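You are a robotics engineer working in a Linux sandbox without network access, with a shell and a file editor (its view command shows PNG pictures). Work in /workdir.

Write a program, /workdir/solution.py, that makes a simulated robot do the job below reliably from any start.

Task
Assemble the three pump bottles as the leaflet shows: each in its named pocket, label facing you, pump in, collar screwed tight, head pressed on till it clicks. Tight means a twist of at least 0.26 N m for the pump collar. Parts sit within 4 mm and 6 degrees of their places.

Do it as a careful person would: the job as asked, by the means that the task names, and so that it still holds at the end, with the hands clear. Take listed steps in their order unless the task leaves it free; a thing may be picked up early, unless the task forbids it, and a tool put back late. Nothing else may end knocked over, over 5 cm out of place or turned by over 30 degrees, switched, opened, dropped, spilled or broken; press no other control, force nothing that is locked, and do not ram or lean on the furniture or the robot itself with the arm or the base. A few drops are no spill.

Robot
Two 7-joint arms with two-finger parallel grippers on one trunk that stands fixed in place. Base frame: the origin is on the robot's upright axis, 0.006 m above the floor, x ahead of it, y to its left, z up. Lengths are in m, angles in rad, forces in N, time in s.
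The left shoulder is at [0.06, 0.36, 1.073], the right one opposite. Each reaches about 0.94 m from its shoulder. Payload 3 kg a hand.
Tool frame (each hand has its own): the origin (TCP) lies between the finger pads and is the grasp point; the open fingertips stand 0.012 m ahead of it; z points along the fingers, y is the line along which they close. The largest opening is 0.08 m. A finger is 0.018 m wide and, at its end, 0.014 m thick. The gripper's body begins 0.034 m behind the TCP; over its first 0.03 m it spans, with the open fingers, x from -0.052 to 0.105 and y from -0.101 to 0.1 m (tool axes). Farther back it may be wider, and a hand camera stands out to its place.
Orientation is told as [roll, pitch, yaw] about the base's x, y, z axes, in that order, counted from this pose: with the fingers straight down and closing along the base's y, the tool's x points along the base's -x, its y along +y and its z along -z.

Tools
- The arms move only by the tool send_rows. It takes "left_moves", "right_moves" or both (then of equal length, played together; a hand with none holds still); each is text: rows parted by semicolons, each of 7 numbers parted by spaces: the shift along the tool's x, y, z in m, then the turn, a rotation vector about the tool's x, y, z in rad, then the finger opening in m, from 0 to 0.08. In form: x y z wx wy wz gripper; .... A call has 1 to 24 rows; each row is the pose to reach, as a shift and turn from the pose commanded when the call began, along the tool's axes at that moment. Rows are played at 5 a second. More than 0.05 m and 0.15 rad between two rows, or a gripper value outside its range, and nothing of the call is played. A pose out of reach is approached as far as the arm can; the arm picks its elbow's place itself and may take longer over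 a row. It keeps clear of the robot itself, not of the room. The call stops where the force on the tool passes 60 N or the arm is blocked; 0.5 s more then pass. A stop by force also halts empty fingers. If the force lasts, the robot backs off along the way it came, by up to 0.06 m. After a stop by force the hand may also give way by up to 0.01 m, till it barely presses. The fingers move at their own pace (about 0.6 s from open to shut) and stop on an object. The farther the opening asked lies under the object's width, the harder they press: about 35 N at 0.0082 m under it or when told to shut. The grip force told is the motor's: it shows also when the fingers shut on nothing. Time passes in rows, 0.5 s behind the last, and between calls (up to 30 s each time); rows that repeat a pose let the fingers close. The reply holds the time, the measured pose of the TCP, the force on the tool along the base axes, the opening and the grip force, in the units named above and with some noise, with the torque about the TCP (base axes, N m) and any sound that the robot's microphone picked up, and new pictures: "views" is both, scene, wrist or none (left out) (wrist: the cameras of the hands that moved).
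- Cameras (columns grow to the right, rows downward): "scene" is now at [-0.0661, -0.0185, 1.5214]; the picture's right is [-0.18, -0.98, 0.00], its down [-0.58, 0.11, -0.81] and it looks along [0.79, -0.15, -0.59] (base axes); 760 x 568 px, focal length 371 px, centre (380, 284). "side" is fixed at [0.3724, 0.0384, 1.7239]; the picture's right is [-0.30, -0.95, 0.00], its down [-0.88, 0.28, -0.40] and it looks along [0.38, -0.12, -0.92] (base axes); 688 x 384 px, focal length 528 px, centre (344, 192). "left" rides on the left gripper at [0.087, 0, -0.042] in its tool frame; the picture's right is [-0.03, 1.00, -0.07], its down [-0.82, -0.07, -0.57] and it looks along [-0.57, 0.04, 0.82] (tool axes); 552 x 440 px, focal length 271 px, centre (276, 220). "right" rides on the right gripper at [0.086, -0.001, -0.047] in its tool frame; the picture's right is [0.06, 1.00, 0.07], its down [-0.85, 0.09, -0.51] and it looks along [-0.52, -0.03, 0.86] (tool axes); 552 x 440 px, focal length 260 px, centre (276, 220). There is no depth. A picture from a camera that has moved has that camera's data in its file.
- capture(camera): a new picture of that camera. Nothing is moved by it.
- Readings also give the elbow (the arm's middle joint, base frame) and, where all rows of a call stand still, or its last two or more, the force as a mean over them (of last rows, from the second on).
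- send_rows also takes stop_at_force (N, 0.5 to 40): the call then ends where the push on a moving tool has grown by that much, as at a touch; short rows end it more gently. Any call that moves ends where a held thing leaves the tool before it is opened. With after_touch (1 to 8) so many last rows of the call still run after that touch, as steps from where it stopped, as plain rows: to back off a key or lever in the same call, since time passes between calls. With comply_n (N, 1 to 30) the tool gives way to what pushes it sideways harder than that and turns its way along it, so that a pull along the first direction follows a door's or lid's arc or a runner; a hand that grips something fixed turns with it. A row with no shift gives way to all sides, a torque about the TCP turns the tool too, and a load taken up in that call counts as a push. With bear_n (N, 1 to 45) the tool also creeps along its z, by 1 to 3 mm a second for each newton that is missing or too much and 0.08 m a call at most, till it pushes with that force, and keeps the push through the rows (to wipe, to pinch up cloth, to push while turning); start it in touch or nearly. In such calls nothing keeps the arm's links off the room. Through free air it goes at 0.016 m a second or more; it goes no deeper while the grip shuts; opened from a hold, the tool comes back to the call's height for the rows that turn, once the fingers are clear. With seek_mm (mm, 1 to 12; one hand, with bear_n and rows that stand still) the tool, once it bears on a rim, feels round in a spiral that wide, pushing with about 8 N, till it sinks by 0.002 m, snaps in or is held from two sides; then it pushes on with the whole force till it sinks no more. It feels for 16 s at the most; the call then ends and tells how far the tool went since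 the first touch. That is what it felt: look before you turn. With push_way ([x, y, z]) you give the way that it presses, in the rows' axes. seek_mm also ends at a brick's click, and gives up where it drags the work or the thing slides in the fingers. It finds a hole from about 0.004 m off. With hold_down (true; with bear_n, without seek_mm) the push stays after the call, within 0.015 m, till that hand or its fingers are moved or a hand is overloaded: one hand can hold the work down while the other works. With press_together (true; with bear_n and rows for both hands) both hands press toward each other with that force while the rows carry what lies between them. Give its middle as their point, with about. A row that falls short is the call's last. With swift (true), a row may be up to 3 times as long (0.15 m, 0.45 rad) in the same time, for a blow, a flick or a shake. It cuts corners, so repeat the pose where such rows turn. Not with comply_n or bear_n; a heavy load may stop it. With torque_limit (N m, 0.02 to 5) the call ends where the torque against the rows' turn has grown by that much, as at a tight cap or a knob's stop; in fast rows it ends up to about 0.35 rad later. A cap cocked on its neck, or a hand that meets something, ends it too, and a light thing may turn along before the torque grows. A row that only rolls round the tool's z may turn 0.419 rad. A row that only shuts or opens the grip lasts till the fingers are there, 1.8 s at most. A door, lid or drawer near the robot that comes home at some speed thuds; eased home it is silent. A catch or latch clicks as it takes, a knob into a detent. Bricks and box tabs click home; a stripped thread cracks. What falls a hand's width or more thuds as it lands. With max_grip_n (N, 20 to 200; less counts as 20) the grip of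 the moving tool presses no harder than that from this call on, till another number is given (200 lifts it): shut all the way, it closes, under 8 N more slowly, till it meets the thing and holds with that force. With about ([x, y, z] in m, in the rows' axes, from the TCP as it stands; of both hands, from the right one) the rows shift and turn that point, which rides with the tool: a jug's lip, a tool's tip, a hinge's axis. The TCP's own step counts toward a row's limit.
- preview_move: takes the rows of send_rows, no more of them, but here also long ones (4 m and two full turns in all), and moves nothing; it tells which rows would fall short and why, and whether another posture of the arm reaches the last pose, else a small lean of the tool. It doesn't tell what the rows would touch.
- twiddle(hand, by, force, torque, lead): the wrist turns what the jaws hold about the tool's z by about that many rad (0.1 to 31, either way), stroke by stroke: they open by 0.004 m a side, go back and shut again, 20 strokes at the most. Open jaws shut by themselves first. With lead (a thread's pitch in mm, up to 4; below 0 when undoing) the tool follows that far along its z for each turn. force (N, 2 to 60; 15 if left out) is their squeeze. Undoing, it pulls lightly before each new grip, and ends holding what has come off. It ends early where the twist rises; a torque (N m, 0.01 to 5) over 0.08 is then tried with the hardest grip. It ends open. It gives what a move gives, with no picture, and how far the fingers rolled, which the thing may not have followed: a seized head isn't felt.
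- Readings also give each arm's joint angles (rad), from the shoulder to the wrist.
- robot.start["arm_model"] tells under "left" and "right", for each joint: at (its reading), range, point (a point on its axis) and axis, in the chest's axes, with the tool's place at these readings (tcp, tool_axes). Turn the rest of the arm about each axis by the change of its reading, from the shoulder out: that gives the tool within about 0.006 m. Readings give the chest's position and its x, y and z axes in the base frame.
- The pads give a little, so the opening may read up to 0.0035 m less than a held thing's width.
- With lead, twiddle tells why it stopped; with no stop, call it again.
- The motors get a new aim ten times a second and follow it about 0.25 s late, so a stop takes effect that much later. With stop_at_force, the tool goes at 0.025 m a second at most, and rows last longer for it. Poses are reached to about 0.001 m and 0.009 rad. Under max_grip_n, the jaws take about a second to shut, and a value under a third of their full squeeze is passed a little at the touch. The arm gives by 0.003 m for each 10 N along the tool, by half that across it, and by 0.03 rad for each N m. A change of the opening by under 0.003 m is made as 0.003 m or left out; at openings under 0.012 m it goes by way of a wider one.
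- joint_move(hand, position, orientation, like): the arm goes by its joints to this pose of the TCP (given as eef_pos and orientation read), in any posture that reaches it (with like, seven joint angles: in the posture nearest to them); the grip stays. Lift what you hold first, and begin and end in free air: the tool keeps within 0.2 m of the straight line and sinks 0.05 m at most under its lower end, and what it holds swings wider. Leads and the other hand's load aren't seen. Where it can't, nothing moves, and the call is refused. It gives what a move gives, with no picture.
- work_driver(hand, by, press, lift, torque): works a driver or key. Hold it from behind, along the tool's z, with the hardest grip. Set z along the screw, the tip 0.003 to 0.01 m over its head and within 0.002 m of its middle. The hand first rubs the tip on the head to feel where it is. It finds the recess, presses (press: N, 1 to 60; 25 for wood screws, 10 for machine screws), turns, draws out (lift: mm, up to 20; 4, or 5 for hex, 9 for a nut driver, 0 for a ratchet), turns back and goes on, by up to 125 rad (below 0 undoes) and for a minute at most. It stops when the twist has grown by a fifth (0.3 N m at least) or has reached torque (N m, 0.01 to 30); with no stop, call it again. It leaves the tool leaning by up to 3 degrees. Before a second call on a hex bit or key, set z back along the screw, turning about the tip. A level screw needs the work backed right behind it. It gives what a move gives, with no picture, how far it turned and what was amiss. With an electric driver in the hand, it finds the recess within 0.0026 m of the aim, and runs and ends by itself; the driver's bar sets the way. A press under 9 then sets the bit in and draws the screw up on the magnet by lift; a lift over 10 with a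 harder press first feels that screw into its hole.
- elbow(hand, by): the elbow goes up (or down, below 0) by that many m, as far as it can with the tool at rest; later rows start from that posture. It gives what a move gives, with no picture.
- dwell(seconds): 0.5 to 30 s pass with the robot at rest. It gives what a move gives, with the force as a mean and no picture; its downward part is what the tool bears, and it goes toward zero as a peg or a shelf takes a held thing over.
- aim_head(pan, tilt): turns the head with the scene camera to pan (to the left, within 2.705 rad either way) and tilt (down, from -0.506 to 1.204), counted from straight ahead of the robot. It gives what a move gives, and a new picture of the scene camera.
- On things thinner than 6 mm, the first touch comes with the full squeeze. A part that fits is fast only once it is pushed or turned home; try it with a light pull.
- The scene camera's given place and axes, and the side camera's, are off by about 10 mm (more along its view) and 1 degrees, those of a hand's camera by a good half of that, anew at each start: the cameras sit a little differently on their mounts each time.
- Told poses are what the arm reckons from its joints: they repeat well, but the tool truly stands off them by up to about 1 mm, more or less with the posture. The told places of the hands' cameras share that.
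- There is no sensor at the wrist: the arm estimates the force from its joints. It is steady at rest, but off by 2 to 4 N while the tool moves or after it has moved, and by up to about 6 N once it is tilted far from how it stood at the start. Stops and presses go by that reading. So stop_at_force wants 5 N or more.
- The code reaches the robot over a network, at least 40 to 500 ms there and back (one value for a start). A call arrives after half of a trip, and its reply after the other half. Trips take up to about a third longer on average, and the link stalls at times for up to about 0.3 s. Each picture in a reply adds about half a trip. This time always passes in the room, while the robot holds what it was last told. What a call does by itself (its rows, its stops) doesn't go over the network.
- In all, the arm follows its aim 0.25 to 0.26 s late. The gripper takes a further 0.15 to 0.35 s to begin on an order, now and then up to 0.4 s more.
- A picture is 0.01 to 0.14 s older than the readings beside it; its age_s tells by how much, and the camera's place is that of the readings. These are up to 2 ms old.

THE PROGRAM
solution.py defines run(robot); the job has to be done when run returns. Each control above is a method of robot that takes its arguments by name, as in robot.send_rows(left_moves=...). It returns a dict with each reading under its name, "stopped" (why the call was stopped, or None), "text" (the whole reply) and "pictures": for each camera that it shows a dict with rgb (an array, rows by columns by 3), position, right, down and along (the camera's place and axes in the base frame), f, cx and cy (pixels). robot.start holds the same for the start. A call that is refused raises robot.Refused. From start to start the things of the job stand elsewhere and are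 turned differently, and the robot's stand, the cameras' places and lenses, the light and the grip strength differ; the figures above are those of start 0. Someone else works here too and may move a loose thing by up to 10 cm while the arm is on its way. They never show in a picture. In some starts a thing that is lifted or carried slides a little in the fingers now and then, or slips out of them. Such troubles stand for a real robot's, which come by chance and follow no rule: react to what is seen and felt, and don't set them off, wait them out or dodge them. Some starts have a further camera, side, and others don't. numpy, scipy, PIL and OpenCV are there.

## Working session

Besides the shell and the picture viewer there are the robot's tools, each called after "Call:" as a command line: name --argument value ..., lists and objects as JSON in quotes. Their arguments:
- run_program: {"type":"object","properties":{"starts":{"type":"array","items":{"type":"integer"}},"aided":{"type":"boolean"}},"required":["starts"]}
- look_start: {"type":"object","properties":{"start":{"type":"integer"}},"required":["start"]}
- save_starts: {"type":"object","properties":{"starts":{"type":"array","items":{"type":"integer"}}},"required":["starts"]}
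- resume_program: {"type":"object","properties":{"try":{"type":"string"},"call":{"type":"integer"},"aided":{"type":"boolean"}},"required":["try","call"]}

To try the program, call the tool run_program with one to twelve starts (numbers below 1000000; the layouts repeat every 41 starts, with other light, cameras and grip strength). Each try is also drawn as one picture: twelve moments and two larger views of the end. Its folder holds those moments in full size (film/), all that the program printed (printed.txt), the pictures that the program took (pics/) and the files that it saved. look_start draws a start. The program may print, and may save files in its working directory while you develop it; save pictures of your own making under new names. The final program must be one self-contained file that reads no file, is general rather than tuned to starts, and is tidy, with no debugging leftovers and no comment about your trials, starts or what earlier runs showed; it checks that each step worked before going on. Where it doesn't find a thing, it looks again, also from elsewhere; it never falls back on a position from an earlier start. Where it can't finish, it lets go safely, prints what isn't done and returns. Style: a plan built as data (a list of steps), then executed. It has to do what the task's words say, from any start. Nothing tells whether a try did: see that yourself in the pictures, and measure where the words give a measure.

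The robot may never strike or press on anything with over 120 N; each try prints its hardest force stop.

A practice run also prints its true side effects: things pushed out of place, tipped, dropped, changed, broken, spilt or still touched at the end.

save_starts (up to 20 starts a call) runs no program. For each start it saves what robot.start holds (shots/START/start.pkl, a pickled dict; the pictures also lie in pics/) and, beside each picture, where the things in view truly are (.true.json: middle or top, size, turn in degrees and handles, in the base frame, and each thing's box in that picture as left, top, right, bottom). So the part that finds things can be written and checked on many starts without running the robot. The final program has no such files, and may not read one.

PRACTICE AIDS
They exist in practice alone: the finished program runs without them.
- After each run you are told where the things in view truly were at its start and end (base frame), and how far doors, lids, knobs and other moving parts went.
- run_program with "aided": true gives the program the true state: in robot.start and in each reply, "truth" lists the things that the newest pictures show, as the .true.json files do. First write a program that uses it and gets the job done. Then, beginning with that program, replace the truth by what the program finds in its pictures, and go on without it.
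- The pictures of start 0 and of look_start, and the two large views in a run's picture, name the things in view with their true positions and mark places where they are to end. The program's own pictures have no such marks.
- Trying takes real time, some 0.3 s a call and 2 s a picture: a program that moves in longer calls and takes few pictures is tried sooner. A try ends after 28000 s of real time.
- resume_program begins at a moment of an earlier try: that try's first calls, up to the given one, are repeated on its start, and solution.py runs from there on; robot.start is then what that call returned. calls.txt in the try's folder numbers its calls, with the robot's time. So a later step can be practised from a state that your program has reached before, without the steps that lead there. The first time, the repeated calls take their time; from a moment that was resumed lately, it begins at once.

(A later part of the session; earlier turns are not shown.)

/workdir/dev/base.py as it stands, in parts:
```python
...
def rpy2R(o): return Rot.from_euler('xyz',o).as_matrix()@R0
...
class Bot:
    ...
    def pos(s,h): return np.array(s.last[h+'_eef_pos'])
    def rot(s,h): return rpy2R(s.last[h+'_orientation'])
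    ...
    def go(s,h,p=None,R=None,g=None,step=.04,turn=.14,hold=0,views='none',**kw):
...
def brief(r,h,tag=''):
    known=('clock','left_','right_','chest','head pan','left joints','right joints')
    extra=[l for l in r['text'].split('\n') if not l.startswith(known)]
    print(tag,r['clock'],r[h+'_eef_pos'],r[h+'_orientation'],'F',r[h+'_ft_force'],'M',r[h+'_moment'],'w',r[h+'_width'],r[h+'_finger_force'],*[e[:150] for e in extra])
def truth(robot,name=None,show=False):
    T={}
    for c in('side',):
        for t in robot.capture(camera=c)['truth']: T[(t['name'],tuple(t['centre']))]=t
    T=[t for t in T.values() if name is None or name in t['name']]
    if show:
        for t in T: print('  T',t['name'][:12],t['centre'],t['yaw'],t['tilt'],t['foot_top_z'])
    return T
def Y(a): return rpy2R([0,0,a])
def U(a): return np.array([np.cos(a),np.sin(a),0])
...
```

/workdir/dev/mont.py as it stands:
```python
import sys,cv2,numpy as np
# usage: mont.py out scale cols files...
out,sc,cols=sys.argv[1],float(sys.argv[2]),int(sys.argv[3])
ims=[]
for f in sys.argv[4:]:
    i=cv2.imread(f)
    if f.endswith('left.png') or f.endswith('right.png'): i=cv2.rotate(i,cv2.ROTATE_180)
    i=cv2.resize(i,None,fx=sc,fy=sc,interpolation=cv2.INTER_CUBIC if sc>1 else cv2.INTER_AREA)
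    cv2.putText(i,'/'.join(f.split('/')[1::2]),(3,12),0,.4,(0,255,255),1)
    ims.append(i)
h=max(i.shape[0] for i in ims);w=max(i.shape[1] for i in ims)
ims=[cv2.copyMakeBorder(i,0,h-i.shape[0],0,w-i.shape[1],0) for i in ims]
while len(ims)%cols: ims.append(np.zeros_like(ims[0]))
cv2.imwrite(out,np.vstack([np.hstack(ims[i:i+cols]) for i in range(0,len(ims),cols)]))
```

Call:
resume_program --try "007_start0" --call 42 --aided true

```text
start 0: the program ran to its end; ended at 85 s after 18 calls; force stops 0; side effects: pump bottle shampoo is still touched; picture: runs/008_start0/film.png
truly, at the start (base frame, m): stone bottle holder middle [0.785, -0.058, 0.75], turned -173.0 degrees; brown shampoo bottle middle [0.772, 0.28, 0.792], turned -132.0 degrees; pump with dip tube middle [0.699, -0.242, 0.812], turned -168.0 degrees; green conditioner bottle middle [0.723, 0.168, 0.792], turned 88.0 degrees; pump with dip tube middle [0.701, -0.312, 0.812], turned 41.0 degrees; blue body wash bottle middle [0.689, 0.291, 0.792], turned 114.0 degrees; pump with dip tube middle [0.703, -0.381, 0.812], turned -120.0 degrees; pump collar middle [0.636, -0.215, 0.746], turned -24.0 degrees; pump head middle [0.559, -0.249, 0.748], turned -59.0 degrees; pump collar middle [0.63, -0.301, 0.746], turned -149.0 degrees; pump head middle [0.563, -0.309, 0.748], turned -138.0 degrees; pump collar middle [0.639, -0.406, 0.746], turned -142.0 degrees; pump head middle [0.573, -0.377, 0.748], turned -50.0 degrees; pump tray middle [0.641, -0.314, 0.789], turned -88.0 degrees; bottle tray middle [0.741, 0.248, 0.742], turned -73.0 degrees
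truly, at the end (base frame, m): stone bottle holder middle [0.628, -0.043, 0.75], turned -88.0 degrees; brown shampoo bottle middle [0.623, 0.035, 0.817], turned -88.0 degrees; pump with dip tube middle [0.699, -0.242, 0.812], turned -168.0 degrees; green conditioner bottle middle [0.723, 0.168, 0.792], turned 88.0 degrees; pump with dip tube middle [0.701, -0.312, 0.812], turned 41.0 degrees; blue body wash bottle middle [0.689, 0.291, 0.792], turned 114.0 degrees; pump with dip tube middle [0.703, -0.381, 0.812], turned -120.0 degrees; pump collar middle [0.636, -0.215, 0.746], turned -24.0 degrees; pump head middle [0.559, -0.249, 0.748], turned -59.0 degrees; pump collar middle [0.63, -0.301, 0.746], turned -149.0 degrees; pump head middle [0.563, -0.309, 0.748], turned -138.0 degrees; pump collar middle [0.639, -0.406, 0.746], turned -142.0 degrees; pump head middle [0.573, -0.377, 0.748], turned -50.0 degrees; bottle tray middle [0.741, 0.248, 0.742], turned -73.0 degrees; pump tray middle [0.641, -0.314, 0.789], turned -88.0 degrees; pump bottle leaflet middle [1.042, -0.086, 0.866], turned -94.0 degrees
  T stone  [0.62, -0.042, 0.75] -90.0 0
  T brown  [0.62, 0.035, 0.797] -90.0 0
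open 69.0 [0.6203, 0.0354, 0.8267] [0.003, 0.009, -1.573] F [-0.5, 1.2, 3.4] M [0.02, 0.16, -0.35] w 0.0601 0.1
  T stone  [0.622, -0.043, 0.75] -90.0 0
  T brown  [0.624, 0.035, 0.798] -89.0 4
open 70.6 [0.6204, 0.0354, 0.8267] [0.005, 0.007, -1.575] F [0.7, 1.7, 1.6] M [-0.24, 0.15, -0.19] w 0.0799 0.0
  T stone  [0.632, -0.043, 0.75] -90.0 0
  T brown  [0.634, 0.035, 0.798] -90.0 4
up 71.9 [0.6202, 0.0356, 0.8427] [0.003, 0.007, -1.575] F [-0.6, 0.0, -0.2] M [-0.02, -0.19, -0.02] w 0.0799 0.2
  T stone  [0.632, -0.043, 0.75] -90.0 0
  T brown  [0.634, 0.035, 0.814] -89.0 3
  T stone  [0.632, -0.043, 0.75] -90.0 0
  T brown  [0.631, 0.035, 0.797] -90.0 0
neck 80.2 [0.6207, 0.0356, 0.8434] [0.003, 0.009, -1.575] F [-1.1, 0.5, 3.6] M [-0.05, -0.24, -0.08] w 0.0479 35.2
  T stone  [0.628, -0.043, 0.75] -88.0 0
  T brown  [0.623, 0.035, 0.798] -88.0 4
up 81.6 [0.6205, 0.0356, 0.8523] [0.003, 0.009, -1.575] F [1.3, -0.1, -1.4] M [-0.16, 0.01, -0.11] w 0.0479 35.0
  T stone  [0.628, -0.043, 0.75] -88.0 0
  T brown  [0.623, 0.035, 0.807] -88.0 4
dn 82.8 [0.6207, 0.0356, 0.8433] [0.004, 0.009, -1.572] F [-0.9, 1.5, 4.5] M [-0.3, 0.0, -0.14] w 0.0479 34.8
open 83.6 [0.6207, 0.0356, 0.8433] [0.005, 0.009, -1.574] F [-0.6, 1.1, 3.8] M [-0.27, -0.04, -0.13] w 0.0479 34.9
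  T stone  [0.628, -0.043, 0.75] -88.0 0
  T brown  [0.623, 0.035, 0.798] -88.0 4
up 85.0 [0.6206, 0.036, 0.8623] [0.004, 0.009, -1.574] F [0.9, 0.5, 1.2] M [-0.07, 0.06, -0.09] w 0.0479 34.9
  T stone  [0.628, -0.043, 0.75] -88.0 0
  T brown  [0.623, 0.035, 0.817] -88.0 4
```

```bash
cd /workdir; cat > dev/t4.py <<'E'
def run(robot):
    b=Bot(robot); h='left'
    def show():
        t=truth(robot,'brown')[0]; print('  T',t['centre'],t['yaw'],t['tilt']); return t
    B=show()
    b.go(h,[*B['centre'][:2],1.0],Y(np.radians(B['yaw']+90)),.07)
    for name,dz,f,turn in [('body',.024,200,0),('body',.024,20,0),('neck',.002,200,0),('shoulder',.016,200,0),('body',.024,200,0),('body',.024,200,-90),('neck',.002,200,0)]:
        c=np.array(B['centre']); c[2]=B['foot_top_z'][1]-dz
        b.go(h,c+Z*.05,Y(np.radians(B['yaw']+90+turn))); b.go(h,c,step=.02)
        brief(b.go(h,g=0,max_grip_n=f),h,name+str(f))
        b.go(h,c+Z*.03); b.go(h,c,step=.01)
        b.go(h,g=.07); B=show()
        robot.dwell(seconds=6);B=show()
        b.go(h,c+Z*.05)
E
cat dev/base.py dev/t4.py > solution.py
```

```text
(no output)
```

Call:
run_program --starts '[0]' --aided true

```text
start 0: the program ran to its end; ended at 126 s after 72 calls; force stops 0; side effects: pump bottle shampoo is still touched; picture: runs/009_start0/film.png
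truly, at the start (base frame, m): stone bottle holder middle [0.785, -0.058, 0.75], turned -173.0 degrees; brown shampoo bottle middle [0.772, 0.28, 0.792], turned -132.0 degrees; pump with dip tube middle [0.699, -0.242, 0.812], turned -168.0 degrees; green conditioner bottle middle [0.723, 0.168, 0.792], turned 88.0 degrees; pump with dip tube middle [0.701, -0.312, 0.812], turned 41.0 degrees; blue body wash bottle middle [0.689, 0.291, 0.792], turned 114.0 degrees; pump with dip tube middle [0.703, -0.381, 0.812], turned -120.0 degrees; pump collar middle [0.636, -0.215, 0.746], turned -24.0 degrees; pump head middle [0.559, -0.249, 0.748], turned -59.0 degrees; pump collar middle [0.63, -0.301, 0.746], turned -149.0 degrees; pump head middle [0.563, -0.309, 0.748], turned -138.0 degrees; pump collar middle [0.639, -0.406, 0.746], turned -142.0 degrees; pump head middle [0.573, -0.377, 0.748], turned -50.0 degrees; pump tray middle [0.641, -0.314, 0.789], turned -88.0 degrees; bottle tray middle [0.741, 0.248, 0.742], turned -73.0 degrees
truly, at the end (base frame, m): stone bottle holder middle [0.785, -0.058, 0.75], turned -173.0 degrees; brown shampoo bottle middle [0.762, 0.281, 0.868], turned -42.0 degrees; pump with dip tube middle [0.699, -0.242, 0.812], turned -168.0 degrees; green conditioner bottle middle [0.723, 0.168, 0.792], turned 88.0 degrees; pump with dip tube middle [0.701, -0.312, 0.812], turned 41.0 degrees; blue body wash bottle middle [0.689, 0.291, 0.792], turned 114.0 degrees; pump with dip tube middle [0.703, -0.381, 0.812], turned -120.0 degrees; pump collar middle [0.636, -0.215, 0.746], turned -24.0 degrees; pump head middle [0.559, -0.249, 0.748], turned -59.0 degrees; pump collar middle [0.63, -0.301, 0.746], turned -149.0 degrees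; pump head middle [0.563, -0.309, 0.748], turned -138.0 degrees; pump collar middle [0.639, -0.406, 0.746], turned -142.0 degrees; pump head middle [0.573, -0.377, 0.748], turned -50.0 degrees; bottle tray middle [0.741, 0.248, 0.742], turned -73.0 degrees; pump tray middle [0.641, -0.314, 0.789], turned -88.0 degrees
  T [0.772, 0.28, 0.792] -132.0 0
body200 9.0 [0.7719, 0.2805, 0.822] [-0.002, -0.002, -0.732] F [-0.9, -0.1, 1.2] M [-0.1, -0.16, 0.08] w 0.0482 34.7
  T [0.772, 0.28, 0.792] -132.0 0
  T [0.772, 0.28, 0.792] -132.0 0
body20 25.6 [0.772, 0.2801, 0.8225] [-0.002, -0.003, -0.732] F [0.7, -1.0, 0.8] M [0.13, 0.15, -0.08] w 0.0482 17.7
  T [0.772, 0.279, 0.792] -132.0 0
  T [0.772, 0.279, 0.792] -132.0 0
neck200 41.4 [0.7722, 0.2795, 0.8445] [-0.002, -0.003, -0.732] F [0.1, -1.3, 1.3] M [0.09, -0.01, 0.01] w 0.0248 35.1
  T [0.774, 0.281, 0.792] -132.0 0
  T [0.774, 0.281, 0.792] -132.0 0
shoulder200 59.1 [0.7743, 0.2814, 0.83] [-0.002, -0.002, -0.731] F [-0.7, 0.9, 2.0] M [-0.06, -0.13, -0.07] w 0.0479 34.9
  T [0.775, 0.281, 0.792] -132.0 0
  T [0.775, 0.281, 0.792] -132.0 0
body200 75.9 [0.7755, 0.281, 0.8219] [-0.004, -0.001, -0.731] F [-0.7, 0.7, 0.6] M [-0.04, -0.11, 0.11] w 0.0482 34.8
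  T [0.775, 0.282, 0.792] -132.0 0
  T [0.775, 0.282, 0.792] -132.0 0
body200 95.2 [0.7753, 0.2825, 0.8225] [-0.002, 0.004, -2.304] F [-0.3, 1.4, 2.0] M [-0.18, -0.18, 0.0] w 0.0479 35.2
  T [0.768, 0.288, 0.794] -132.0 4
  T [0.768, 0.288, 0.794] -132.0 4
neck200 113.7 [0.7683, 0.2885, 0.8469] [0.0, -0.002, -0.733] F [-1.5, 0.7, 1.3] M [-0.16, -0.26, -0.08] w 0.0482 34.9
  T [0.762, 0.281, 0.818] -42.0 2
  T [0.762, 0.281, 0.817] -42.0 2
```

```bash
cd /workdir; cat > dev/t3.py <<'E'
def run(robot):
    b=Bot(robot); h='left'
    b.go('right',[.45,-.45,1.05],Y(0))
    T=truth(robot)
    H=[t for t in T if 'holder' in t['name']][0]; hc=np.array(H['centre']); k=H['size'][0]/.26; top=H['foot_top_z'][1]
    ax=U(np.radians(H['yaw']))
    for i,n in enumerate(['brown','green','blue']):
        B=[t for t in T if n in t['name']][0]; c=np.array(B['centre']); c[2]=B['foot_top_z'][1]-.001
        d=(H['yaw']-B['yaw']+210)%360-210; y=-65-d/2; py=y+d
        b.go(h,[*b.p[h][:2],1.0]); b.go(h,R=Y(np.radians(-60)))
        b.go(h,[*c[:2],1.0],Y(np.radians(y)),.045)
        b.go(h,c,step=.02)
        brief(b.go(h,g=0,views='wrist'),h,'grip')
        b.go(h,c+Z*.15)
        t=hc+ax*((i-1)*.083*k+[0,.001,0][i]); t[2]=top+c[2]-B['foot_top_z'][0]
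        b.go(h,R=Y(np.radians(-65)))
        b.go(h,[*t[:2],c[2]+.15],Y(np.radians(py+[0,0,2][i])))
        brief(b.go(h,t+Z*.01,views='wrist'),h,'over')
        truth(robot,n,1)
        brief(b.go(h,t-Z*.035,step=.004,stop_at_force=8),h,'in %.4f'%t[2])
        if b.pos(h)[2]>t[2]-.01:
            brief(b.go(h,hold=3,bear_n=8,seek_mm=4),h,'seek'); b.p[h]=b.pos(h)
        b.go(h,g=.04)
        b.go(h,b.p[h]+Z*.05,views='wrist')
        truth(robot,n,1)
    b.go(h,[.45,.45,1.05],Y(0))
    T=truth(robot); h='right'
    P=[t for t in T if 'dip' in t['name']]
    for i,n in enumerate(['brown','green','blue']):
        B=[t for t in T if n in t['name']][0]
        c=np.array(P[i]['centre']); c[2]=P[i]['foot_top_z'][1]-.018
        b.go(h,[*b.p[h][:2],1.0]); b.go(h,[*c[:2],1.0],Y(0),.04); b.go(h,c+Z*.05,views='wrist'); b.go(h,c,step=.02)
        brief(b.go(h,g=0,views='wrist'),h,'grip')
        b.go(h,c+Z*.12,step=.02)
        t=np.array(B['centre']); t[2]=B['foot_top_z'][1]+c[2]-P[i]['foot_top_z'][0]
        b.go(h,t+Z*.01,Y(.6),views='wrist')
        b.go(h,t-Z*.06,step=.02)
        brief(b.go(h,t-Z*.11,step=.004,stop_at_force=6,views='wrist'),h,'in %.4f'%t[2])
        b.go(h,g=.04)
        b.go(h,b.p[h]+Z*.05,views='wrist')
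    b.go(h,[.45,-.45,1.05],Y(0))
    truth(robot,'dip',1)
E
cat dev/base.py dev/t3.py > solution.py
```

```text
(no output)
```

Call:
resume_program --try "006_start0" --call 27 --aided true

```text
start 0: the program ran to its end; ended at 188 s after 83 calls; force stops 0; side effects: none; picture: runs/010_start0/film.png
truly, at the start (base frame, m): stone bottle holder middle [0.785, -0.058, 0.75], turned -173.0 degrees; brown shampoo bottle middle [0.772, 0.28, 0.792], turned -132.0 degrees; pump with dip tube middle [0.699, -0.242, 0.812], turned -168.0 degrees; green conditioner bottle middle [0.723, 0.168, 0.792], turned 88.0 degrees; pump with dip tube middle [0.701, -0.312, 0.812], turned 41.0 degrees; blue body wash bottle middle [0.689, 0.291, 0.792], turned 114.0 degrees; pump with dip tube middle [0.703, -0.381, 0.812], turned -120.0 degrees; pump collar middle [0.636, -0.215, 0.746], turned -24.0 degrees; pump head middle [0.559, -0.249, 0.748], turned -59.0 degrees; pump collar middle [0.63, -0.301, 0.746], turned -149.0 degrees; pump head middle [0.563, -0.309, 0.748], turned -138.0 degrees; pump collar middle [0.639, -0.406, 0.746], turned -142.0 degrees; pump head middle [0.573, -0.377, 0.748], turned -50.0 degrees; pump tray middle [0.641, -0.314, 0.789], turned -88.0 degrees; bottle tray middle [0.741, 0.248, 0.742], turned -73.0 degrees
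truly, at the end (base frame, m): stone bottle holder middle [0.619, -0.041, 0.75], turned -90.0 degrees; brown shampoo bottle middle [0.619, 0.037, 0.797], turned -90.0 degrees; pump with dip tube middle [0.619, 0.036, 0.817], turned -133.0 degrees; green conditioner bottle middle [0.619, -0.041, 0.797], turned -90.0 degrees; pump with dip tube middle [0.62, -0.041, 0.817], turned 74.0 degrees; blue body wash bottle middle [0.618, -0.118, 0.797], turned -90.0 degrees; pump with dip tube middle [0.619, -0.118, 0.817], turned -88.0 degrees; pump collar middle [0.636, -0.215, 0.746], turned -24.0 degrees; pump head middle [0.559, -0.249, 0.748], turned -59.0 degrees; pump collar middle [0.63, -0.301, 0.746], turned -149.0 degrees; pump head middle [0.563, -0.309, 0.748], turned -138.0 degrees; pump collar middle [0.639, -0.406, 0.746], turned -143.0 degrees; pump head middle [0.573, -0.377, 0.748], turned -50.0 degrees; pump tray middle [0.641, -0.314, 0.789], turned -88.0 degrees
08] w 0.0248 34.5 stopped in row 6 (left hand): the force on the tool changed by as much as was asked; the commanded pose now lies on the row's line, as far along as th
seek 90.2 [0.6198, -0.0422, 0.8495] [-0.003, -0.003, -2.695] F [-0.7, 1.3, 2.2] M [-0.32, -0.14, -0.09] w 0.0248 35.4 the left tool went since the first touch: [0.0006, 0.0002, -0.0212] stopped in row 4 (left hand): it sank and bears again, or is held from two sides; the commanded pose is now the measured one
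  T green condit [0.619, -0.042, 0.797] -90.0 0 [0.743, 0.851]
grip 104.8 [0.6887, 0.2908, 0.8452] [-0.002, 0.001, 0.643] F [0.8, -0.5, 1.9] M [0.0, -0.05, -0.17] w 0.0244 34.7
over 114.3 [0.619, -0.1187, 0.883] [0.0, 0.0, -2.881] F [-0.9, -0.6, 2.1] M [-0.04, -0.1, -0.01] w 0.0241 34.9
  T blue body wa [0.618, -0.118, 0.824] -90.0 0 [0.77, 0.878]
in 0.8730 117.3 [0.6196, -0.1184, 0.8553] [0.0, 0.0, -2.881] F [-1.5, 0.9, 2.7] M [-0.06, -0.11, -0.03] w 0.0241 35.4 stopped in row 10 (left hand): the force on the tool changed by as much as was asked; the commanded pose now lies on the row's line, as far along as t
  T blue body wa [0.618, -0.118, 0.797] -90.0 0 [0.743, 0.851]
grip 133.8 [0.6991, -0.2423, 0.8599] [-0.002, 0.003, 0.002] F [1.1, 0.5, 0.9] M [-0.08, 0.2, -0.23] w 0.0119 34.9
in 0.9660 143.0 [0.6186, 0.0365, 0.8654] [0.004, 0.0, 0.602] F [0.4, -0.4, 0.4] M [-0.09, 0.25, -0.15] w 0.0119 35.1 stopped in row 13 (right hand): the force on the tool changed by as much as was asked; the commanded pose now lies on the row's line, as far along as 
grip 153.7 [0.7003, -0.3122, 0.861] [-0.004, 0.002, 0.001] F [-0.1, 0.4, 0.5] M [-0.33, 0.13, -0.15] w 0.0119 34.9
in 0.9660 163.0 [0.6191, -0.041, 0.8666] [0.0, 0.0, 0.6] F [-1.4, -0.1, 0.9] M [-0.09, -0.12, -0.13] w 0.0119 35.1 stopped in row 13 (right hand): the force on the tool changed by as much as was asked; the commanded pose now lies on the row's line, as far along as 
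grip 173.9 [0.7024, -0.3811, 0.8617] [-0.005, -0.002, -0.002] F [-0.2, -0.4, 1.4] M [-0.07, 0.13, -0.17] w 0.0119 35.1
in 0.9660 182.6 [0.6182, -0.1182, 0.8691] [-0.005, 0.004, 0.597] F [-0.8, -0.1, 1.5] M [-0.02, 0.07, 0.03] w 0.0119 35.2 stopped in row 11 (right hand): the force on the tool changed by as much as was asked; the commanded pose now lies on the row's line, as far along as 
  T pump with di [0.619, 0.036, 0.817] -133.0 0 [0.75, 0.884]
  T pump with di [0.62, -0.041, 0.817] 74.0 0 [0.75, 0.884]
  T pump with di [0.619, -0.118, 0.817] -88.0 0 [0.75, 0.884]
```

```bash
cd /workdir; head -10 runs/010_start0/printed.txt | cut -c1-170; tail -1 runs/010_start0/calls.txt; P=runs/010_start0/pics; ls $P | grep -E "(left|right).png" | tr '\n' ' '
cat > dev/t5.py <<'E'
def run(robot):
    b=Bot(robot); h='right'
    T=truth(robot)
    C=[t for t in T if 'collar' in t['name']]
    def show():
        for t in truth(robot):
            if 'holder' in t['name'] or t['centre'][2]>.8 and t['centre'][1]>0: print('  T',t['name'],t['centre'],t['yaw'],t['tilt'],t['foot_top_z'])
    for i,n in enumerate(['brown']):
        B=[t for t in T if n in t['name']][0]
        c=np.array(C[i]['centre']); c[2]=C[i]['foot_top_z'][0]+.0135
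        b.go(h,[*b.p[h][:2],1.0]); b.go(h,[*c[:2],1.0],Y(0),.05); b.go(h,c+Z*.1,views='wrist'); 
        brief(b.go(h,c,step=.01,stop_at_force=10),h,'down')
        brief(b.go(h,g=0,views='wrist'),h,'grip')
        b.go(h,c+Z*.17,step=.02)
        t=np.array(B['centre']); t[2]=B['foot_top_z'][1]+.0135
        b.go(h,t+Z*.05,Y(.6),views='wrist')
        brief(b.go(h,t-Z*.015,step=.004,stop_at_force=6,views='wrist'),h,'on %.4f'%t[2]); show()
        r=robot.twiddle(hand=h,by=6,force=15,lead=3); print(r['text'][-600:]); brief(r,h); show()
        r=robot.twiddle(hand=h,by=20,force=15,lead=3,torque=.35); brief(r,h); show()
E
sed -i 's/e\[:150\]/e[:250] if "by as much" not in e else "TOUCH"/' dev/base.py; cat dev/base.py dev/t5.py > solution.py
```

```text
grip 53.3 [0.7726, 0.2807, 0.8454] [0.0, 0.0, -1.501] F [-0.8, 1.2, 1.6] M [-0.01, -0.26, 0.02] w 0.0244 35.3
over 59.9 [0.6188, 0.0369, 0.8835] [-0.002, -0.005, -0.766] F [0.5, 1.8, 2.1] M [-0.32, 0.18, 0.13] w 0.0244 34.8
  T brown shampo [0.619, 0.037, 0.83] -90.0 0 [0.776, 0.884]
in 0.8730 63.2 [0.6196, 0.0367, 0.8499] [-0.002, -0.004, -0.766] F [0.4, 0.0, 2.1] M [0.0, 0.01, 0.0] w 0.0244 34.7 stopped in row 11 (left hand): the force on the tool c
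  T brown shampo [0.62, 0.036, 0.797] -90.0 0 [0.743, 0.851]
grip 75.1 [0.7232, 0.1673, 0.8453] [0.003, -0.002, 0.416] F [-0.6, 1.0, 0.2] M [-0.16, -0.18, -0.02] w 0.0248 34.8
over 84.3 [0.6182, -0.0434, 0.8824] [0.0, 0.0, -2.686] F [-0.4, 0.8, 2.4] M [-0.12, -0.11, 0.0] w 0.0248 35.0
  T green condit [0.618, -0.043, 0.829] -90.0 0 [0.775, 0.883]
in 0.8730 86.6 [0.619, -0.0426, 0.871] [-0.003, 0.0, -2.686] F [-0.3, -0.2, 2.5] M [0.05, -0.08, -0.08] w 0.0248 34.5 stopped in row 6 (left hand): the force on the tool 
seek 90.2 [0.6198, -0.0422, 0.8495] [-0.003, -0.003, -2.695] F [-0.7, 1.3, 2.2] M [-0.32, -0.14, -0.09] w 0.0248 35.4 the left tool went since the first touch: [0.0006, 0
110 188.1 s capture
044_left.png 049_left.png 054_left.png 062_left.png 068_left.png 074_left.png 082_left.png 087_left.png 092_left.png 100_right.png 103_right.png 105_right.png 108_right.png 110_right.png 114_right.png 116_right.png 118_right.png 121_right.png 123_right.png 127_right.png 129_right.png 131_right.png 134_right.png 136_right.png 
```

Call:
resume_program --try "010_start0" --call 110 --aided true

```text
start 0: the program ran to its end; ended at 211 s after 14 calls; force stops 0; side effects: pump engine is still touched; picture: runs/011_start0/film.png
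truly, at the start (base frame, m): stone bottle holder middle [0.785, -0.058, 0.75], turned -173.0 degrees; brown shampoo bottle middle [0.772, 0.28, 0.792], turned -132.0 degrees; pump with dip tube middle [0.699, -0.242, 0.812], turned -168.0 degrees; green conditioner bottle middle [0.723, 0.168, 0.792], turned 88.0 degrees; pump with dip tube middle [0.701, -0.312, 0.812], turned 41.0 degrees; blue body wash bottle middle [0.689, 0.291, 0.792], turned 114.0 degrees; pump with dip tube middle [0.703, -0.381, 0.812], turned -120.0 degrees; pump collar middle [0.636, -0.215, 0.746], turned -24.0 degrees; pump head middle [0.559, -0.249, 0.748], turned -59.0 degrees; pump collar middle [0.63, -0.301, 0.746], turned -149.0 degrees; pump head middle [0.563, -0.309, 0.748], turned -138.0 degrees; pump collar middle [0.639, -0.406, 0.746], turned -142.0 degrees; pump head middle [0.573, -0.377, 0.748], turned -50.0 degrees; pump tray middle [0.641, -0.314, 0.789], turned -88.0 degrees; bottle tray middle [0.741, 0.248, 0.742], turned -73.0 degrees
truly, at the end (base frame, m): stone bottle holder middle [0.618, -0.04, 0.75], turned -90.0 degrees; brown shampoo bottle middle [0.619, 0.037, 0.797], turned -90.0 degrees; pump with dip tube middle [0.62, 0.036, 0.817], turned -134.0 degrees; green conditioner bottle middle [0.618, -0.041, 0.797], turned -90.0 degrees; pump with dip tube middle [0.619, -0.041, 0.817], turned 74.0 degrees; blue body wash bottle middle [0.618, -0.119, 0.797], turned -90.0 degrees; pump with dip tube middle [0.616, -0.118, 0.817], turned -89.0 degrees; pump collar middle [0.636, -0.215, 0.746], turned -24.0 degrees; pump head middle [0.559, -0.249, 0.748], turned -59.0 degrees; pump collar middle [0.63, -0.301, 0.746], turned -149.0 degrees;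 pump head middle [0.563, -0.309, 0.748], turned -138.0 degrees; pump collar middle [0.639, -0.406, 0.746], turned -143.0 degrees; pump head middle [0.573, -0.377, 0.748], turned -50.0 degrees; bottle tray middle [0.741, 0.248, 0.742], turned -73.0 degrees; pump tray middle [0.641, -0.314, 0.789], turned -88.0 degrees; pump bottle leaflet middle [1.042, -0.086, 0.866], turned -94.0 degrees
down 197.8 [0.637, -0.2159, 0.8152] [0.018, 0.003, 0.0] F [1.2, -0.9, 2.8] M [0.08, 0.23, -0.06] w 0.0502 0.1 TOUCH
grip 199.6 [0.6363, -0.2155, 0.8159] [0.009, 0.002, -0.005] F [0.5, -1.1, 4.1] M [0.15, 0.14, -0.29] w 0.0 27.2
on 0.8645 205.7 [0.6179, 0.0398, 0.8963] [-0.018, 0.014, 0.6] F [-0.2, -1.5, 1.6] M [0.06, 0.14, -0.01] w 0.0 26.6 TOUCH
  T stone bottle holder [0.618, -0.04, 0.75] -90.0 0 [0.734, 0.767]
  T pump with dip tube [0.62, 0.036, 0.817] -134.0 0 [0.75, 0.884]
31, 0.986, -0.204]
left_elbow: [0.0048, 0.3572, 1.3949]
right_eef_pos: [0.6179, 0.0399, 0.8964]
right_orientation: [-0.018, 0.014, 0.6]
right_ft_force: [-0.2, -1.4, 1.4]
right_mean force: [-0.18, -1.44, 1.45]
right_moment: [0.06, 0.16, -0.01]
right_width: 0.0
right_finger_force: 27.0
right_joint angles: [0.197, 0.695, 0.518, 1.616, -0.421, 0.958, 0.265]
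right_elbow: [0.304, -0.27, 1.2699]
chest position: [0.0, 0.0001, 1.073]
chest axes: [[1.0, 0.0, 0.0], [0.0, 1.0, 0.0], [0.0, 0.0, 1.0]]
head pan, tilt: [-0.187, 0.628]
fingers rolled: 0.0
strokes: 0
stopped: the jaws are shut, and hold nothing
 208.2 [0.6179, 0.0399, 0.8964] [-0.018, 0.014, 0.6] F [-0.2, -1.4, 1.4] M [0.06, 0.16, -0.01] w 0.0 27.0 fingers rolled: 0.0 strokes: 0 stopped: the jaws are shut, and hold nothing
  T stone bottle holder [0.618, -0.04, 0.75] -90.0 0 [0.734, 0.767]
  T pump with dip tube [0.62, 0.036, 0.817] -134.0 0 [0.75, 0.884]
 210.7 [0.6179, 0.0399, 0.8964] [-0.018, 0.014, 0.6] F [-0.2, -1.4, 1.5] M [0.05, 0.15, -0.01] w 0.0 26.7 fingers rolled: 0.0 strokes: 0 stopped: the jaws are shut, and hold nothing
  T stone bottle holder [0.618, -0.04, 0.75] -90.0 0 [0.734, 0.767]
  T pump with dip tube [0.62, 0.036, 0.817] -134.0 0 [0.75, 0.884]
```

```bash
cd /workdir; cat >> dev/base.py <<'E'
def cam_in_tool(robot,h):
    s=robot.start; c=s['pictures'][h]; R=rpy2R(s[h+'_orientation']); p=np.array(s[h+'_eef_pos'])
    return R.T@(c['position']-p), R.T@np.stack([c['right'],c['down'],c['along']],1)
E
cat > dev/t6.py <<'E'
def run(robot):
    b=Bot(robot)
    b.go('right',[.5,-.2,1.05],Y(0),.05)
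    b.go('left',[.5,.2,1.13],Y(-np.pi/2))
    b.go('left',[.5,.04,1.15],rpy2R([0,-.9,-np.pi/2]),views='wrist')
    for a in(45,90,135):
        b.go('right',R=Y(np.radians(a))); robot.capture(camera='left')
    b.go('right',R=Y(0)); b.go('right',R=Y(-np.pi/2)); robot.capture(camera='left')
    b.go('right',R=Y(0)); b.go('right',[.5,-.17,1.08],R=rpy2R([1.5,0,0])); robot.capture(camera='left'); print(b.last['text'])
E
cat dev/base.py dev/t6.py > solution.py
python3 - <<'E'
import json,glob,numpy as np
for s in range(40):
    things={}
    for f in glob.glob(f'shots/{s}/pics/*.true.json'):
        for t in json.load(open(f))['things']: things[(t['name'],tuple(t['centre']))]=t
    T=list(things.values()); g=lambda n:[t for t in T if t['name']==n]
    p=g('pump tray')[0]; a=np.radians(p['yaw']); M=np.array([[np.cos(a),np.sin(a)],[-np.sin(a),np.cos(a)]])
    o=np.mean([t['centre'][:2] for t in g('pump with dip tube')],0)
    L=lambda n:sorted([tuple(int(v) for v in np.round(M@(np.array(t['centre'][:2])-o)*1000)) for t in g(n)])
    print(s,round(p['size'][0]/.27,2),L('pump collar'),L('pump head'))
E
```

```text
0 0.93 [(-99, -62), (-13, -71), (92, -65)] [(-68, -140), (-7, -138), (61, -130)]
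1 0.95 [(-60, -53), (-4, -80), (64, -69)] [(-71, -152), (16, -143), (86, -120)]
2 0.94 [(-53, -53), (21, -65), (92, -76)] [(-97, -135), (14, -131), (76, -116)]
3 0.95 [(-86, -74), (-19, -63), (59, -59)] [(-46, -125), (-12, -150), (49, -134)]
4 1.05 [(-56, -80), (18, -64), (66, -49)] [(-102, -147), (-1, -161), (56, -134)]
5 1.03 [(-98, -73), (-7, -52), (75, -52)] [(-93, -123), (-20, -151), (53, -133)]
6 0.98 [(-91, -62), (9, -57), (64, -49)] [(-91, -107), (-6, -150), (84, -119)]
7 1.07 [(-84, -88), (-20, -94), (103, -76)] [(-78, -158), (-9, -159), (69, -151)]
8 1.03 [(-99, -68), (-12, -74), (69, -62)] [(-82, -142), (-19, -153), (64, -120)]
9 0.94 [(-55, -71), (9, -64), (72, -75)] [(-76, -137), (2, -145), (69, -147)]
10 0.93 [(-76, -76), (-20, -68), (83, -72)] [(-73, -124), (8, -124), (64, -142)]
11 1.07 [(-82, -62), (-20, -69), (103, -65)] [(-100, -157), (-13, -139), (107, -137)]
12 1.03 [(-89, -68), (-3, -58), (61, -77)] [(-67, -164), (11, -155), (93, -155)]
13 1.01 [(-83, -53), (-2, -53), (65, -61)] [(-49, -130), (9, -151), (89, -143)]
14 0.99 [(-80, -54), (5, -88), (53, -56)] [(-86, -132), (-20, -143), (63, -144)]
15 0.96 [(-91, -62), (-2, -54), (50, -72)] [(-92, -109), (-26, -135), (55, -150)]
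16 1.0 [(-82, -81), (21, -77), (75, -67)] [(-57, -158), (-6, -122), (95, -123)]
17 0.94 [(-63, -67), (-11, -84), (62, -54)] [(-88, -131), (-2, -136), (58, -134)]
18 0.93 [(-95, -69), (15, -66), (92, -70)] [(-80, -148), (1, -133), (80, -145)]
19 0.96 [(-76, -49), (4, -50), (82, -74)] [(-81, -116), (-22, -128), (61, -146)]
20 1.06 [(-69, -58), (-3, -81), (80, -79)] [(-83, -157), (-27, -134), (57, -139)]
21 0.97 [(-91, -51), (-19, -66), (67, -55)] [(-90, -149), (11, -114), (74, -149)]
22 0.94 [(-85, -74), (16, -57), (75, -88)] [(-89, -136), (13, -135), (93, -130)]
23 1.01 [(-85, -54), (26, -63), (73, -89)] [(-57, -114), (13, -150), (87, -149)]
24 0.94 [(-78, -48), (-23, -60), (45, -53)] [(-53, -117), (21, -124), (68, -141)]
25 1.06 [(-98, -83), (-12, -96), (86, -65)] [(-94, -161), (12, -133), (69, -166)]
26 1.07 [(-90, -75), (-6, -63), (60, -72)] [(-69, -162), (-16, -153), (69, -139)]
27 0.93 [(-75, -48), (-15, -63), (60, -51)] [(-61, -150), (20, -134), (70, -124)]
28 0.93 [(-67, -72), (21, -61), (88, -60)] [(-75, -150), (-17, -139), (79, -151)]
29 0.94 [(-86, -58), (-7, -51), (57, -79)] [(-66, -146), (-10, -118), (57, -143)]
30 0.96 [(-97, -63), (-17, -51), (51, -73)] [(-93, -115), (-1, -141), (83, -123)]
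31 0.94 [(-51, -84), (-12, -45), (68, -52)] [(-88, -122), (28, -136), (89, -111)]
32 0.97 [(-63, -76), (3, -50), (58, -54)] [(-73, -130), (7, -117), (71, -151)]
33 1.03 [(-88, -61), (14, -86), (90, -66)] [(-91, -146), (-9, -134), (69, -155)]
34 1.07 [(-66, -83), (15, -80), (76, -60)] [(-77, -163), (-2, -153), (93, -157)]
35 1.0 [(-57, -64), (2, -84), (73, -85)] [(-99, -141), (-14, -144), (53, -143)]
36 0.96 [(-82, -63), (-15, -78), (92, -63)] [(-64, -120), (2, -116), (89, -127)]
37 1.04 [(-57, -78), (-2, -80), (74, -83)] [(-94, -135), (-10, -138), (104, -131)]
38 0.93 [(-81, -74), (-12, -46), (55, -85)] [(-85, -131), (-20, -109), (63, -140)]
39 1.07 [(-98, -86), (13, -75), (96, -73)] [(-99, -151), (16, -157), (97, -164)]
```

Call:
run_program --starts '[0]' --aided true

```text
start 0: the program ran to its end; ended at 29 s after 15 calls; force stops 0; side effects: none; picture: runs/012_start0/film.png
truly, at the start (base frame, m): stone bottle holder middle [0.785, -0.058, 0.75], turned -173.0 degrees; brown shampoo bottle middle [0.772, 0.28, 0.792], turned -132.0 degrees; pump with dip tube middle [0.699, -0.242, 0.812], turned -168.0 degrees; green conditioner bottle middle [0.723, 0.168, 0.792], turned 88.0 degrees; pump with dip tube middle [0.701, -0.312, 0.812], turned 41.0 degrees; blue body wash bottle middle [0.689, 0.291, 0.792], turned 114.0 degrees; pump with dip tube middle [0.703, -0.381, 0.812], turned -120.0 degrees; pump collar middle [0.636, -0.215, 0.746], turned -24.0 degrees; pump head middle [0.559, -0.249, 0.748], turned -59.0 degrees; pump collar middle [0.63, -0.301, 0.746], turned -149.0 degrees; pump head middle [0.563, -0.309, 0.748], turned -138.0 degrees; pump collar middle [0.639, -0.406, 0.746], turned -142.0 degrees; pump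 head middle [0.573, -0.377, 0.748], turned -50.0 degrees; pump tray middle [0.641, -0.314, 0.789], turned -88.0 degrees; bottle tray middle [0.741, 0.248, 0.742], turned -73.0 degrees
truly, at the end (base frame, m): stone bottle holder middle [0.785, -0.058, 0.75], turned -173.0 degrees; brown shampoo bottle middle [0.772, 0.28, 0.792], turned -132.0 degrees; pump with dip tube middle [0.699, -0.242, 0.812], turned -168.0 degrees; green conditioner bottle middle [0.723, 0.168, 0.792], turned 88.0 degrees; pump with dip tube middle [0.701, -0.312, 0.812], turned 41.0 degrees; blue body wash bottle middle [0.689, 0.291, 0.792], turned 114.0 degrees; pump with dip tube middle [0.703, -0.381, 0.812], turned -120.0 degrees; pump collar middle [0.636, -0.215, 0.746], turned -24.0 degrees; pump head middle [0.559, -0.249, 0.748], turned -59.0 degrees; pump collar middle [0.63, -0.301, 0.746], turned -149.0 degrees; pump head middle [0.563, -0.309, 0.748], turned -138.0 degrees; pump collar middle [0.639, -0.406, 0.746], turned -142.0 degrees; pump head middle [0.573, -0.377, 0.748], turned -50.0 degrees; pump tray middle [0.641, -0.314, 0.789], turned -88.0 degrees
clock: 28.6
left_eef_pos: [0.4997, 0.0405, 1.1494]
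left_orientation: [-0.003, -0.893, -1.571]
left_ft_force: [-0.7, 0.1, 2.9]
left_moment: [-0.1, -0.3, 0.18]
left_width: 0.0799
left_finger_force: 0.0
left_joint angles: [0.405, -0.213, 0.033, 2.276, 1.066, 0.949, -1.738]
left_elbow: [0.071, 0.3521, 1.399]
right_eef_pos: [0.5003, -0.1701, 1.0799]
right_orientation: [1.501, -0.005, -0.003]
right_ft_force: [-1.1, 1.7, -0.4]
right_moment: [-0.38, 0.02, -0.48]
right_width: 0.0502
right_finger_force: 0.0
right_joint angles: [0.208, -0.056, -0.236, 2.471, 1.497, 1.525, -0.85]
right_elbow: [0.1251, -0.3661, 1.393]
right joints allow a turn about the tool's z of: [2.793, -2.793]
chest position: [-0.0001, 0.0001, 1.073]
chest axes: [[1.0, 0.0, 0.0001], [0.0, 1.0, 0.0], [-0.0001, 0.0, 1.0]]
head pan, tilt: [-0.187, 0.628]
```

```bash
cd /workdir; python3 dev/mont.py view/a.png 1.15 3 $(ls runs/012_start0/pics/*left.png | tail -6)
```

```text
(no output)
```

View /workdir/view/a.png

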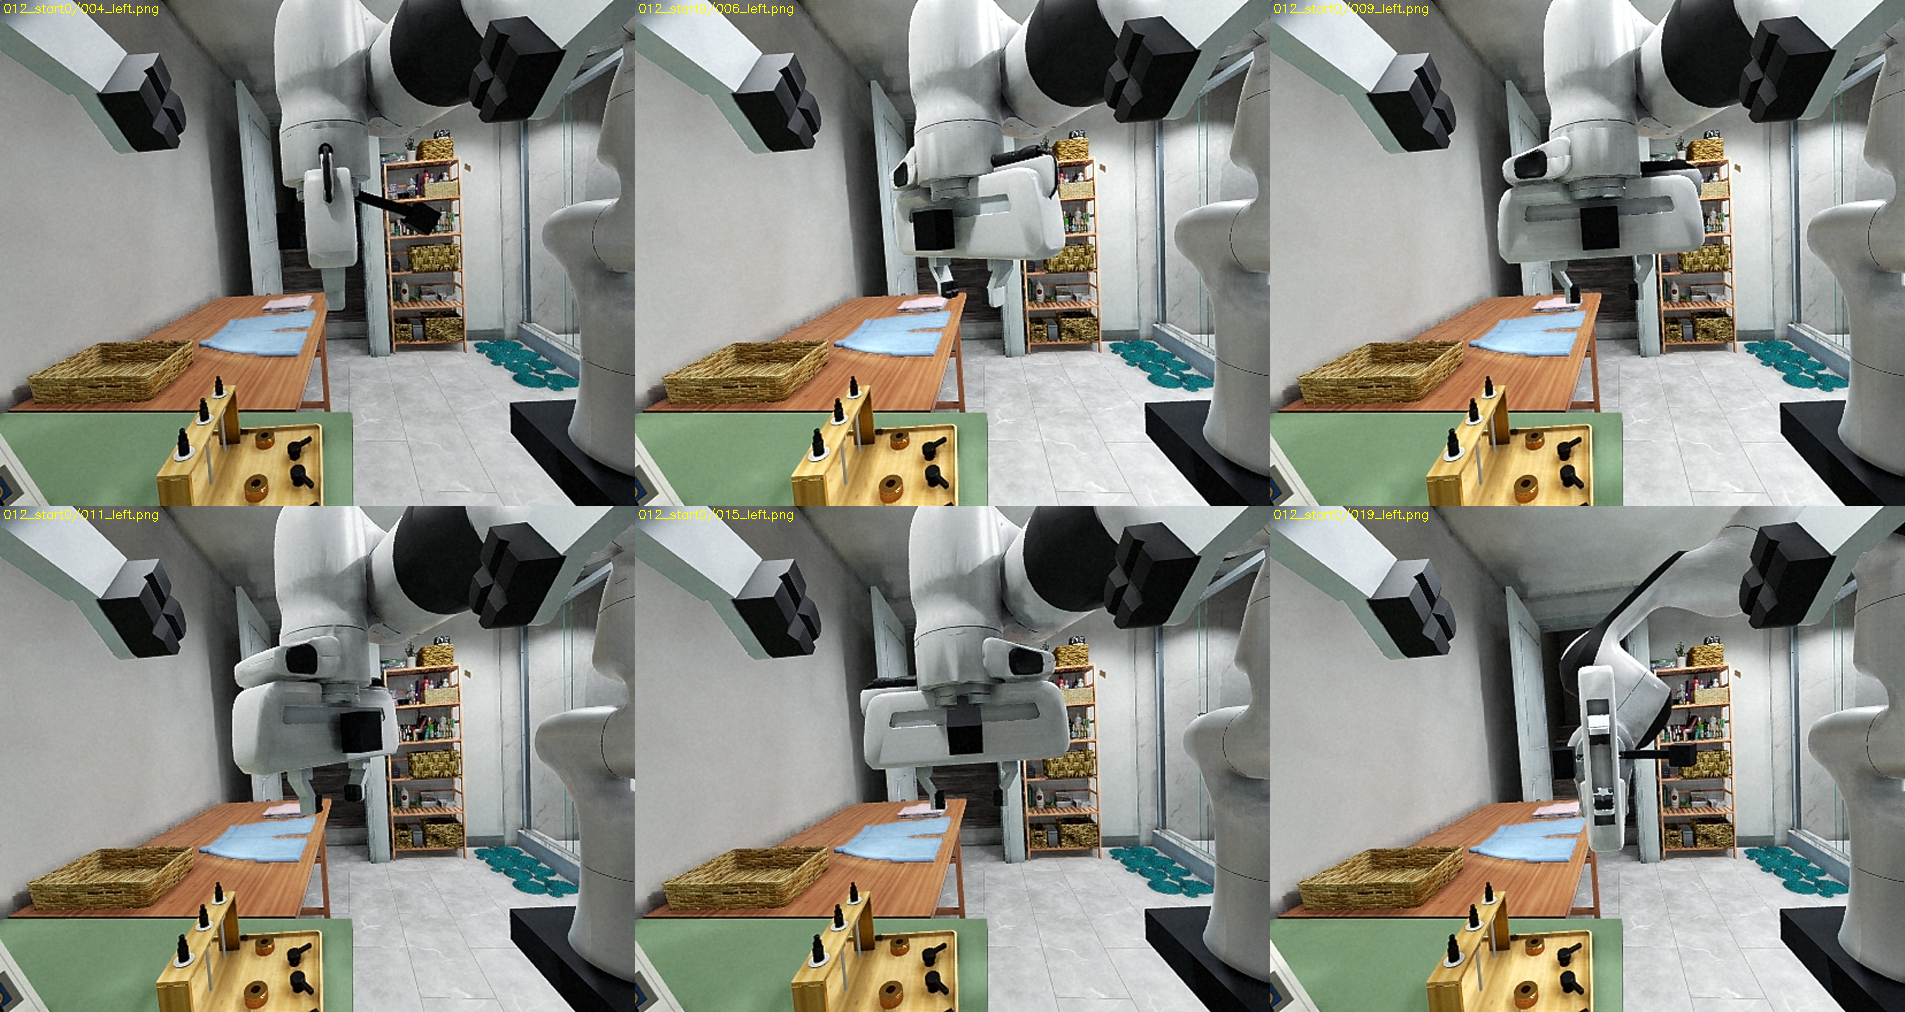

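```bash
cd /workdir; cat >> dev/base.py <<'E'
def YL(a,l): return rpy2R([0,-l,a])
def sync(b,h,r): b.last=r; b.p[h]=b.pos(h); b.R[h]=b.rot(h); b.g[h]=min(.08,r[h+'_width']); return r
E
cat > dev/t5.py <<'E'
def run(robot):
    b=Bot(robot); h='right'
    T=truth(robot)
    C=[t for t in T if 'collar' in t['name']]
    def show():
        for t in b.r.capture(camera=h)['truth']:
            if 'holder' in t['name'] or t['centre'][2]>.79 and abs(t['centre'][1]-B['centre'][1])<.03: print('  T',t['name'],t['centre'],t['yaw'],t['tilt'],t['foot_top_z'])
    for i,n in enumerate(['brown','green','blue']):
        B=[t for t in T if n in t['name']][0]; l=[.2,.1,.2][i]
        c=np.array(C[i]['centre']); c[2]=C[i]['foot_top_z'][0]+.0145; R=YL(0.03,l)
        b.go(h,[*b.p[h][:2],.95]); b.go(h,c-R[:,2]*.2,R,.046); b.go(h,c-R[:,2]*.1); 
        brief(b.go(h,c,step=.01,stop_at_force=10),h,'down')
        brief(b.go(h,g=0,views='wrist'),h,'grip')
        b.go(h,c-R[:,2]*.18,step=.02)
        t=np.array(B['centre']); t[2]=B['foot_top_z'][1]+.0145
        b.go(h,t+Z*.05,YL(.6,l)); show()
        brief(b.go(h,t-Z*.015,step=.004,stop_at_force=6),h,'on %.4f'%t[2]); show()
        b.go(h,g=.046); b.go(h,R=Y(.6)); show()
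    b.go(h,b.p[h]-Z*.004)
    r=robot.twiddle(hand=h,by=6,force=15,lead=3); brief(r,h); show()
    r=robot.twiddle(hand=h,by=20,force=15,lead=3,torque=.35); brief(r,h); show()
E
cat dev/base.py dev/t5.py > solution.py
```

```text
(no output)
```

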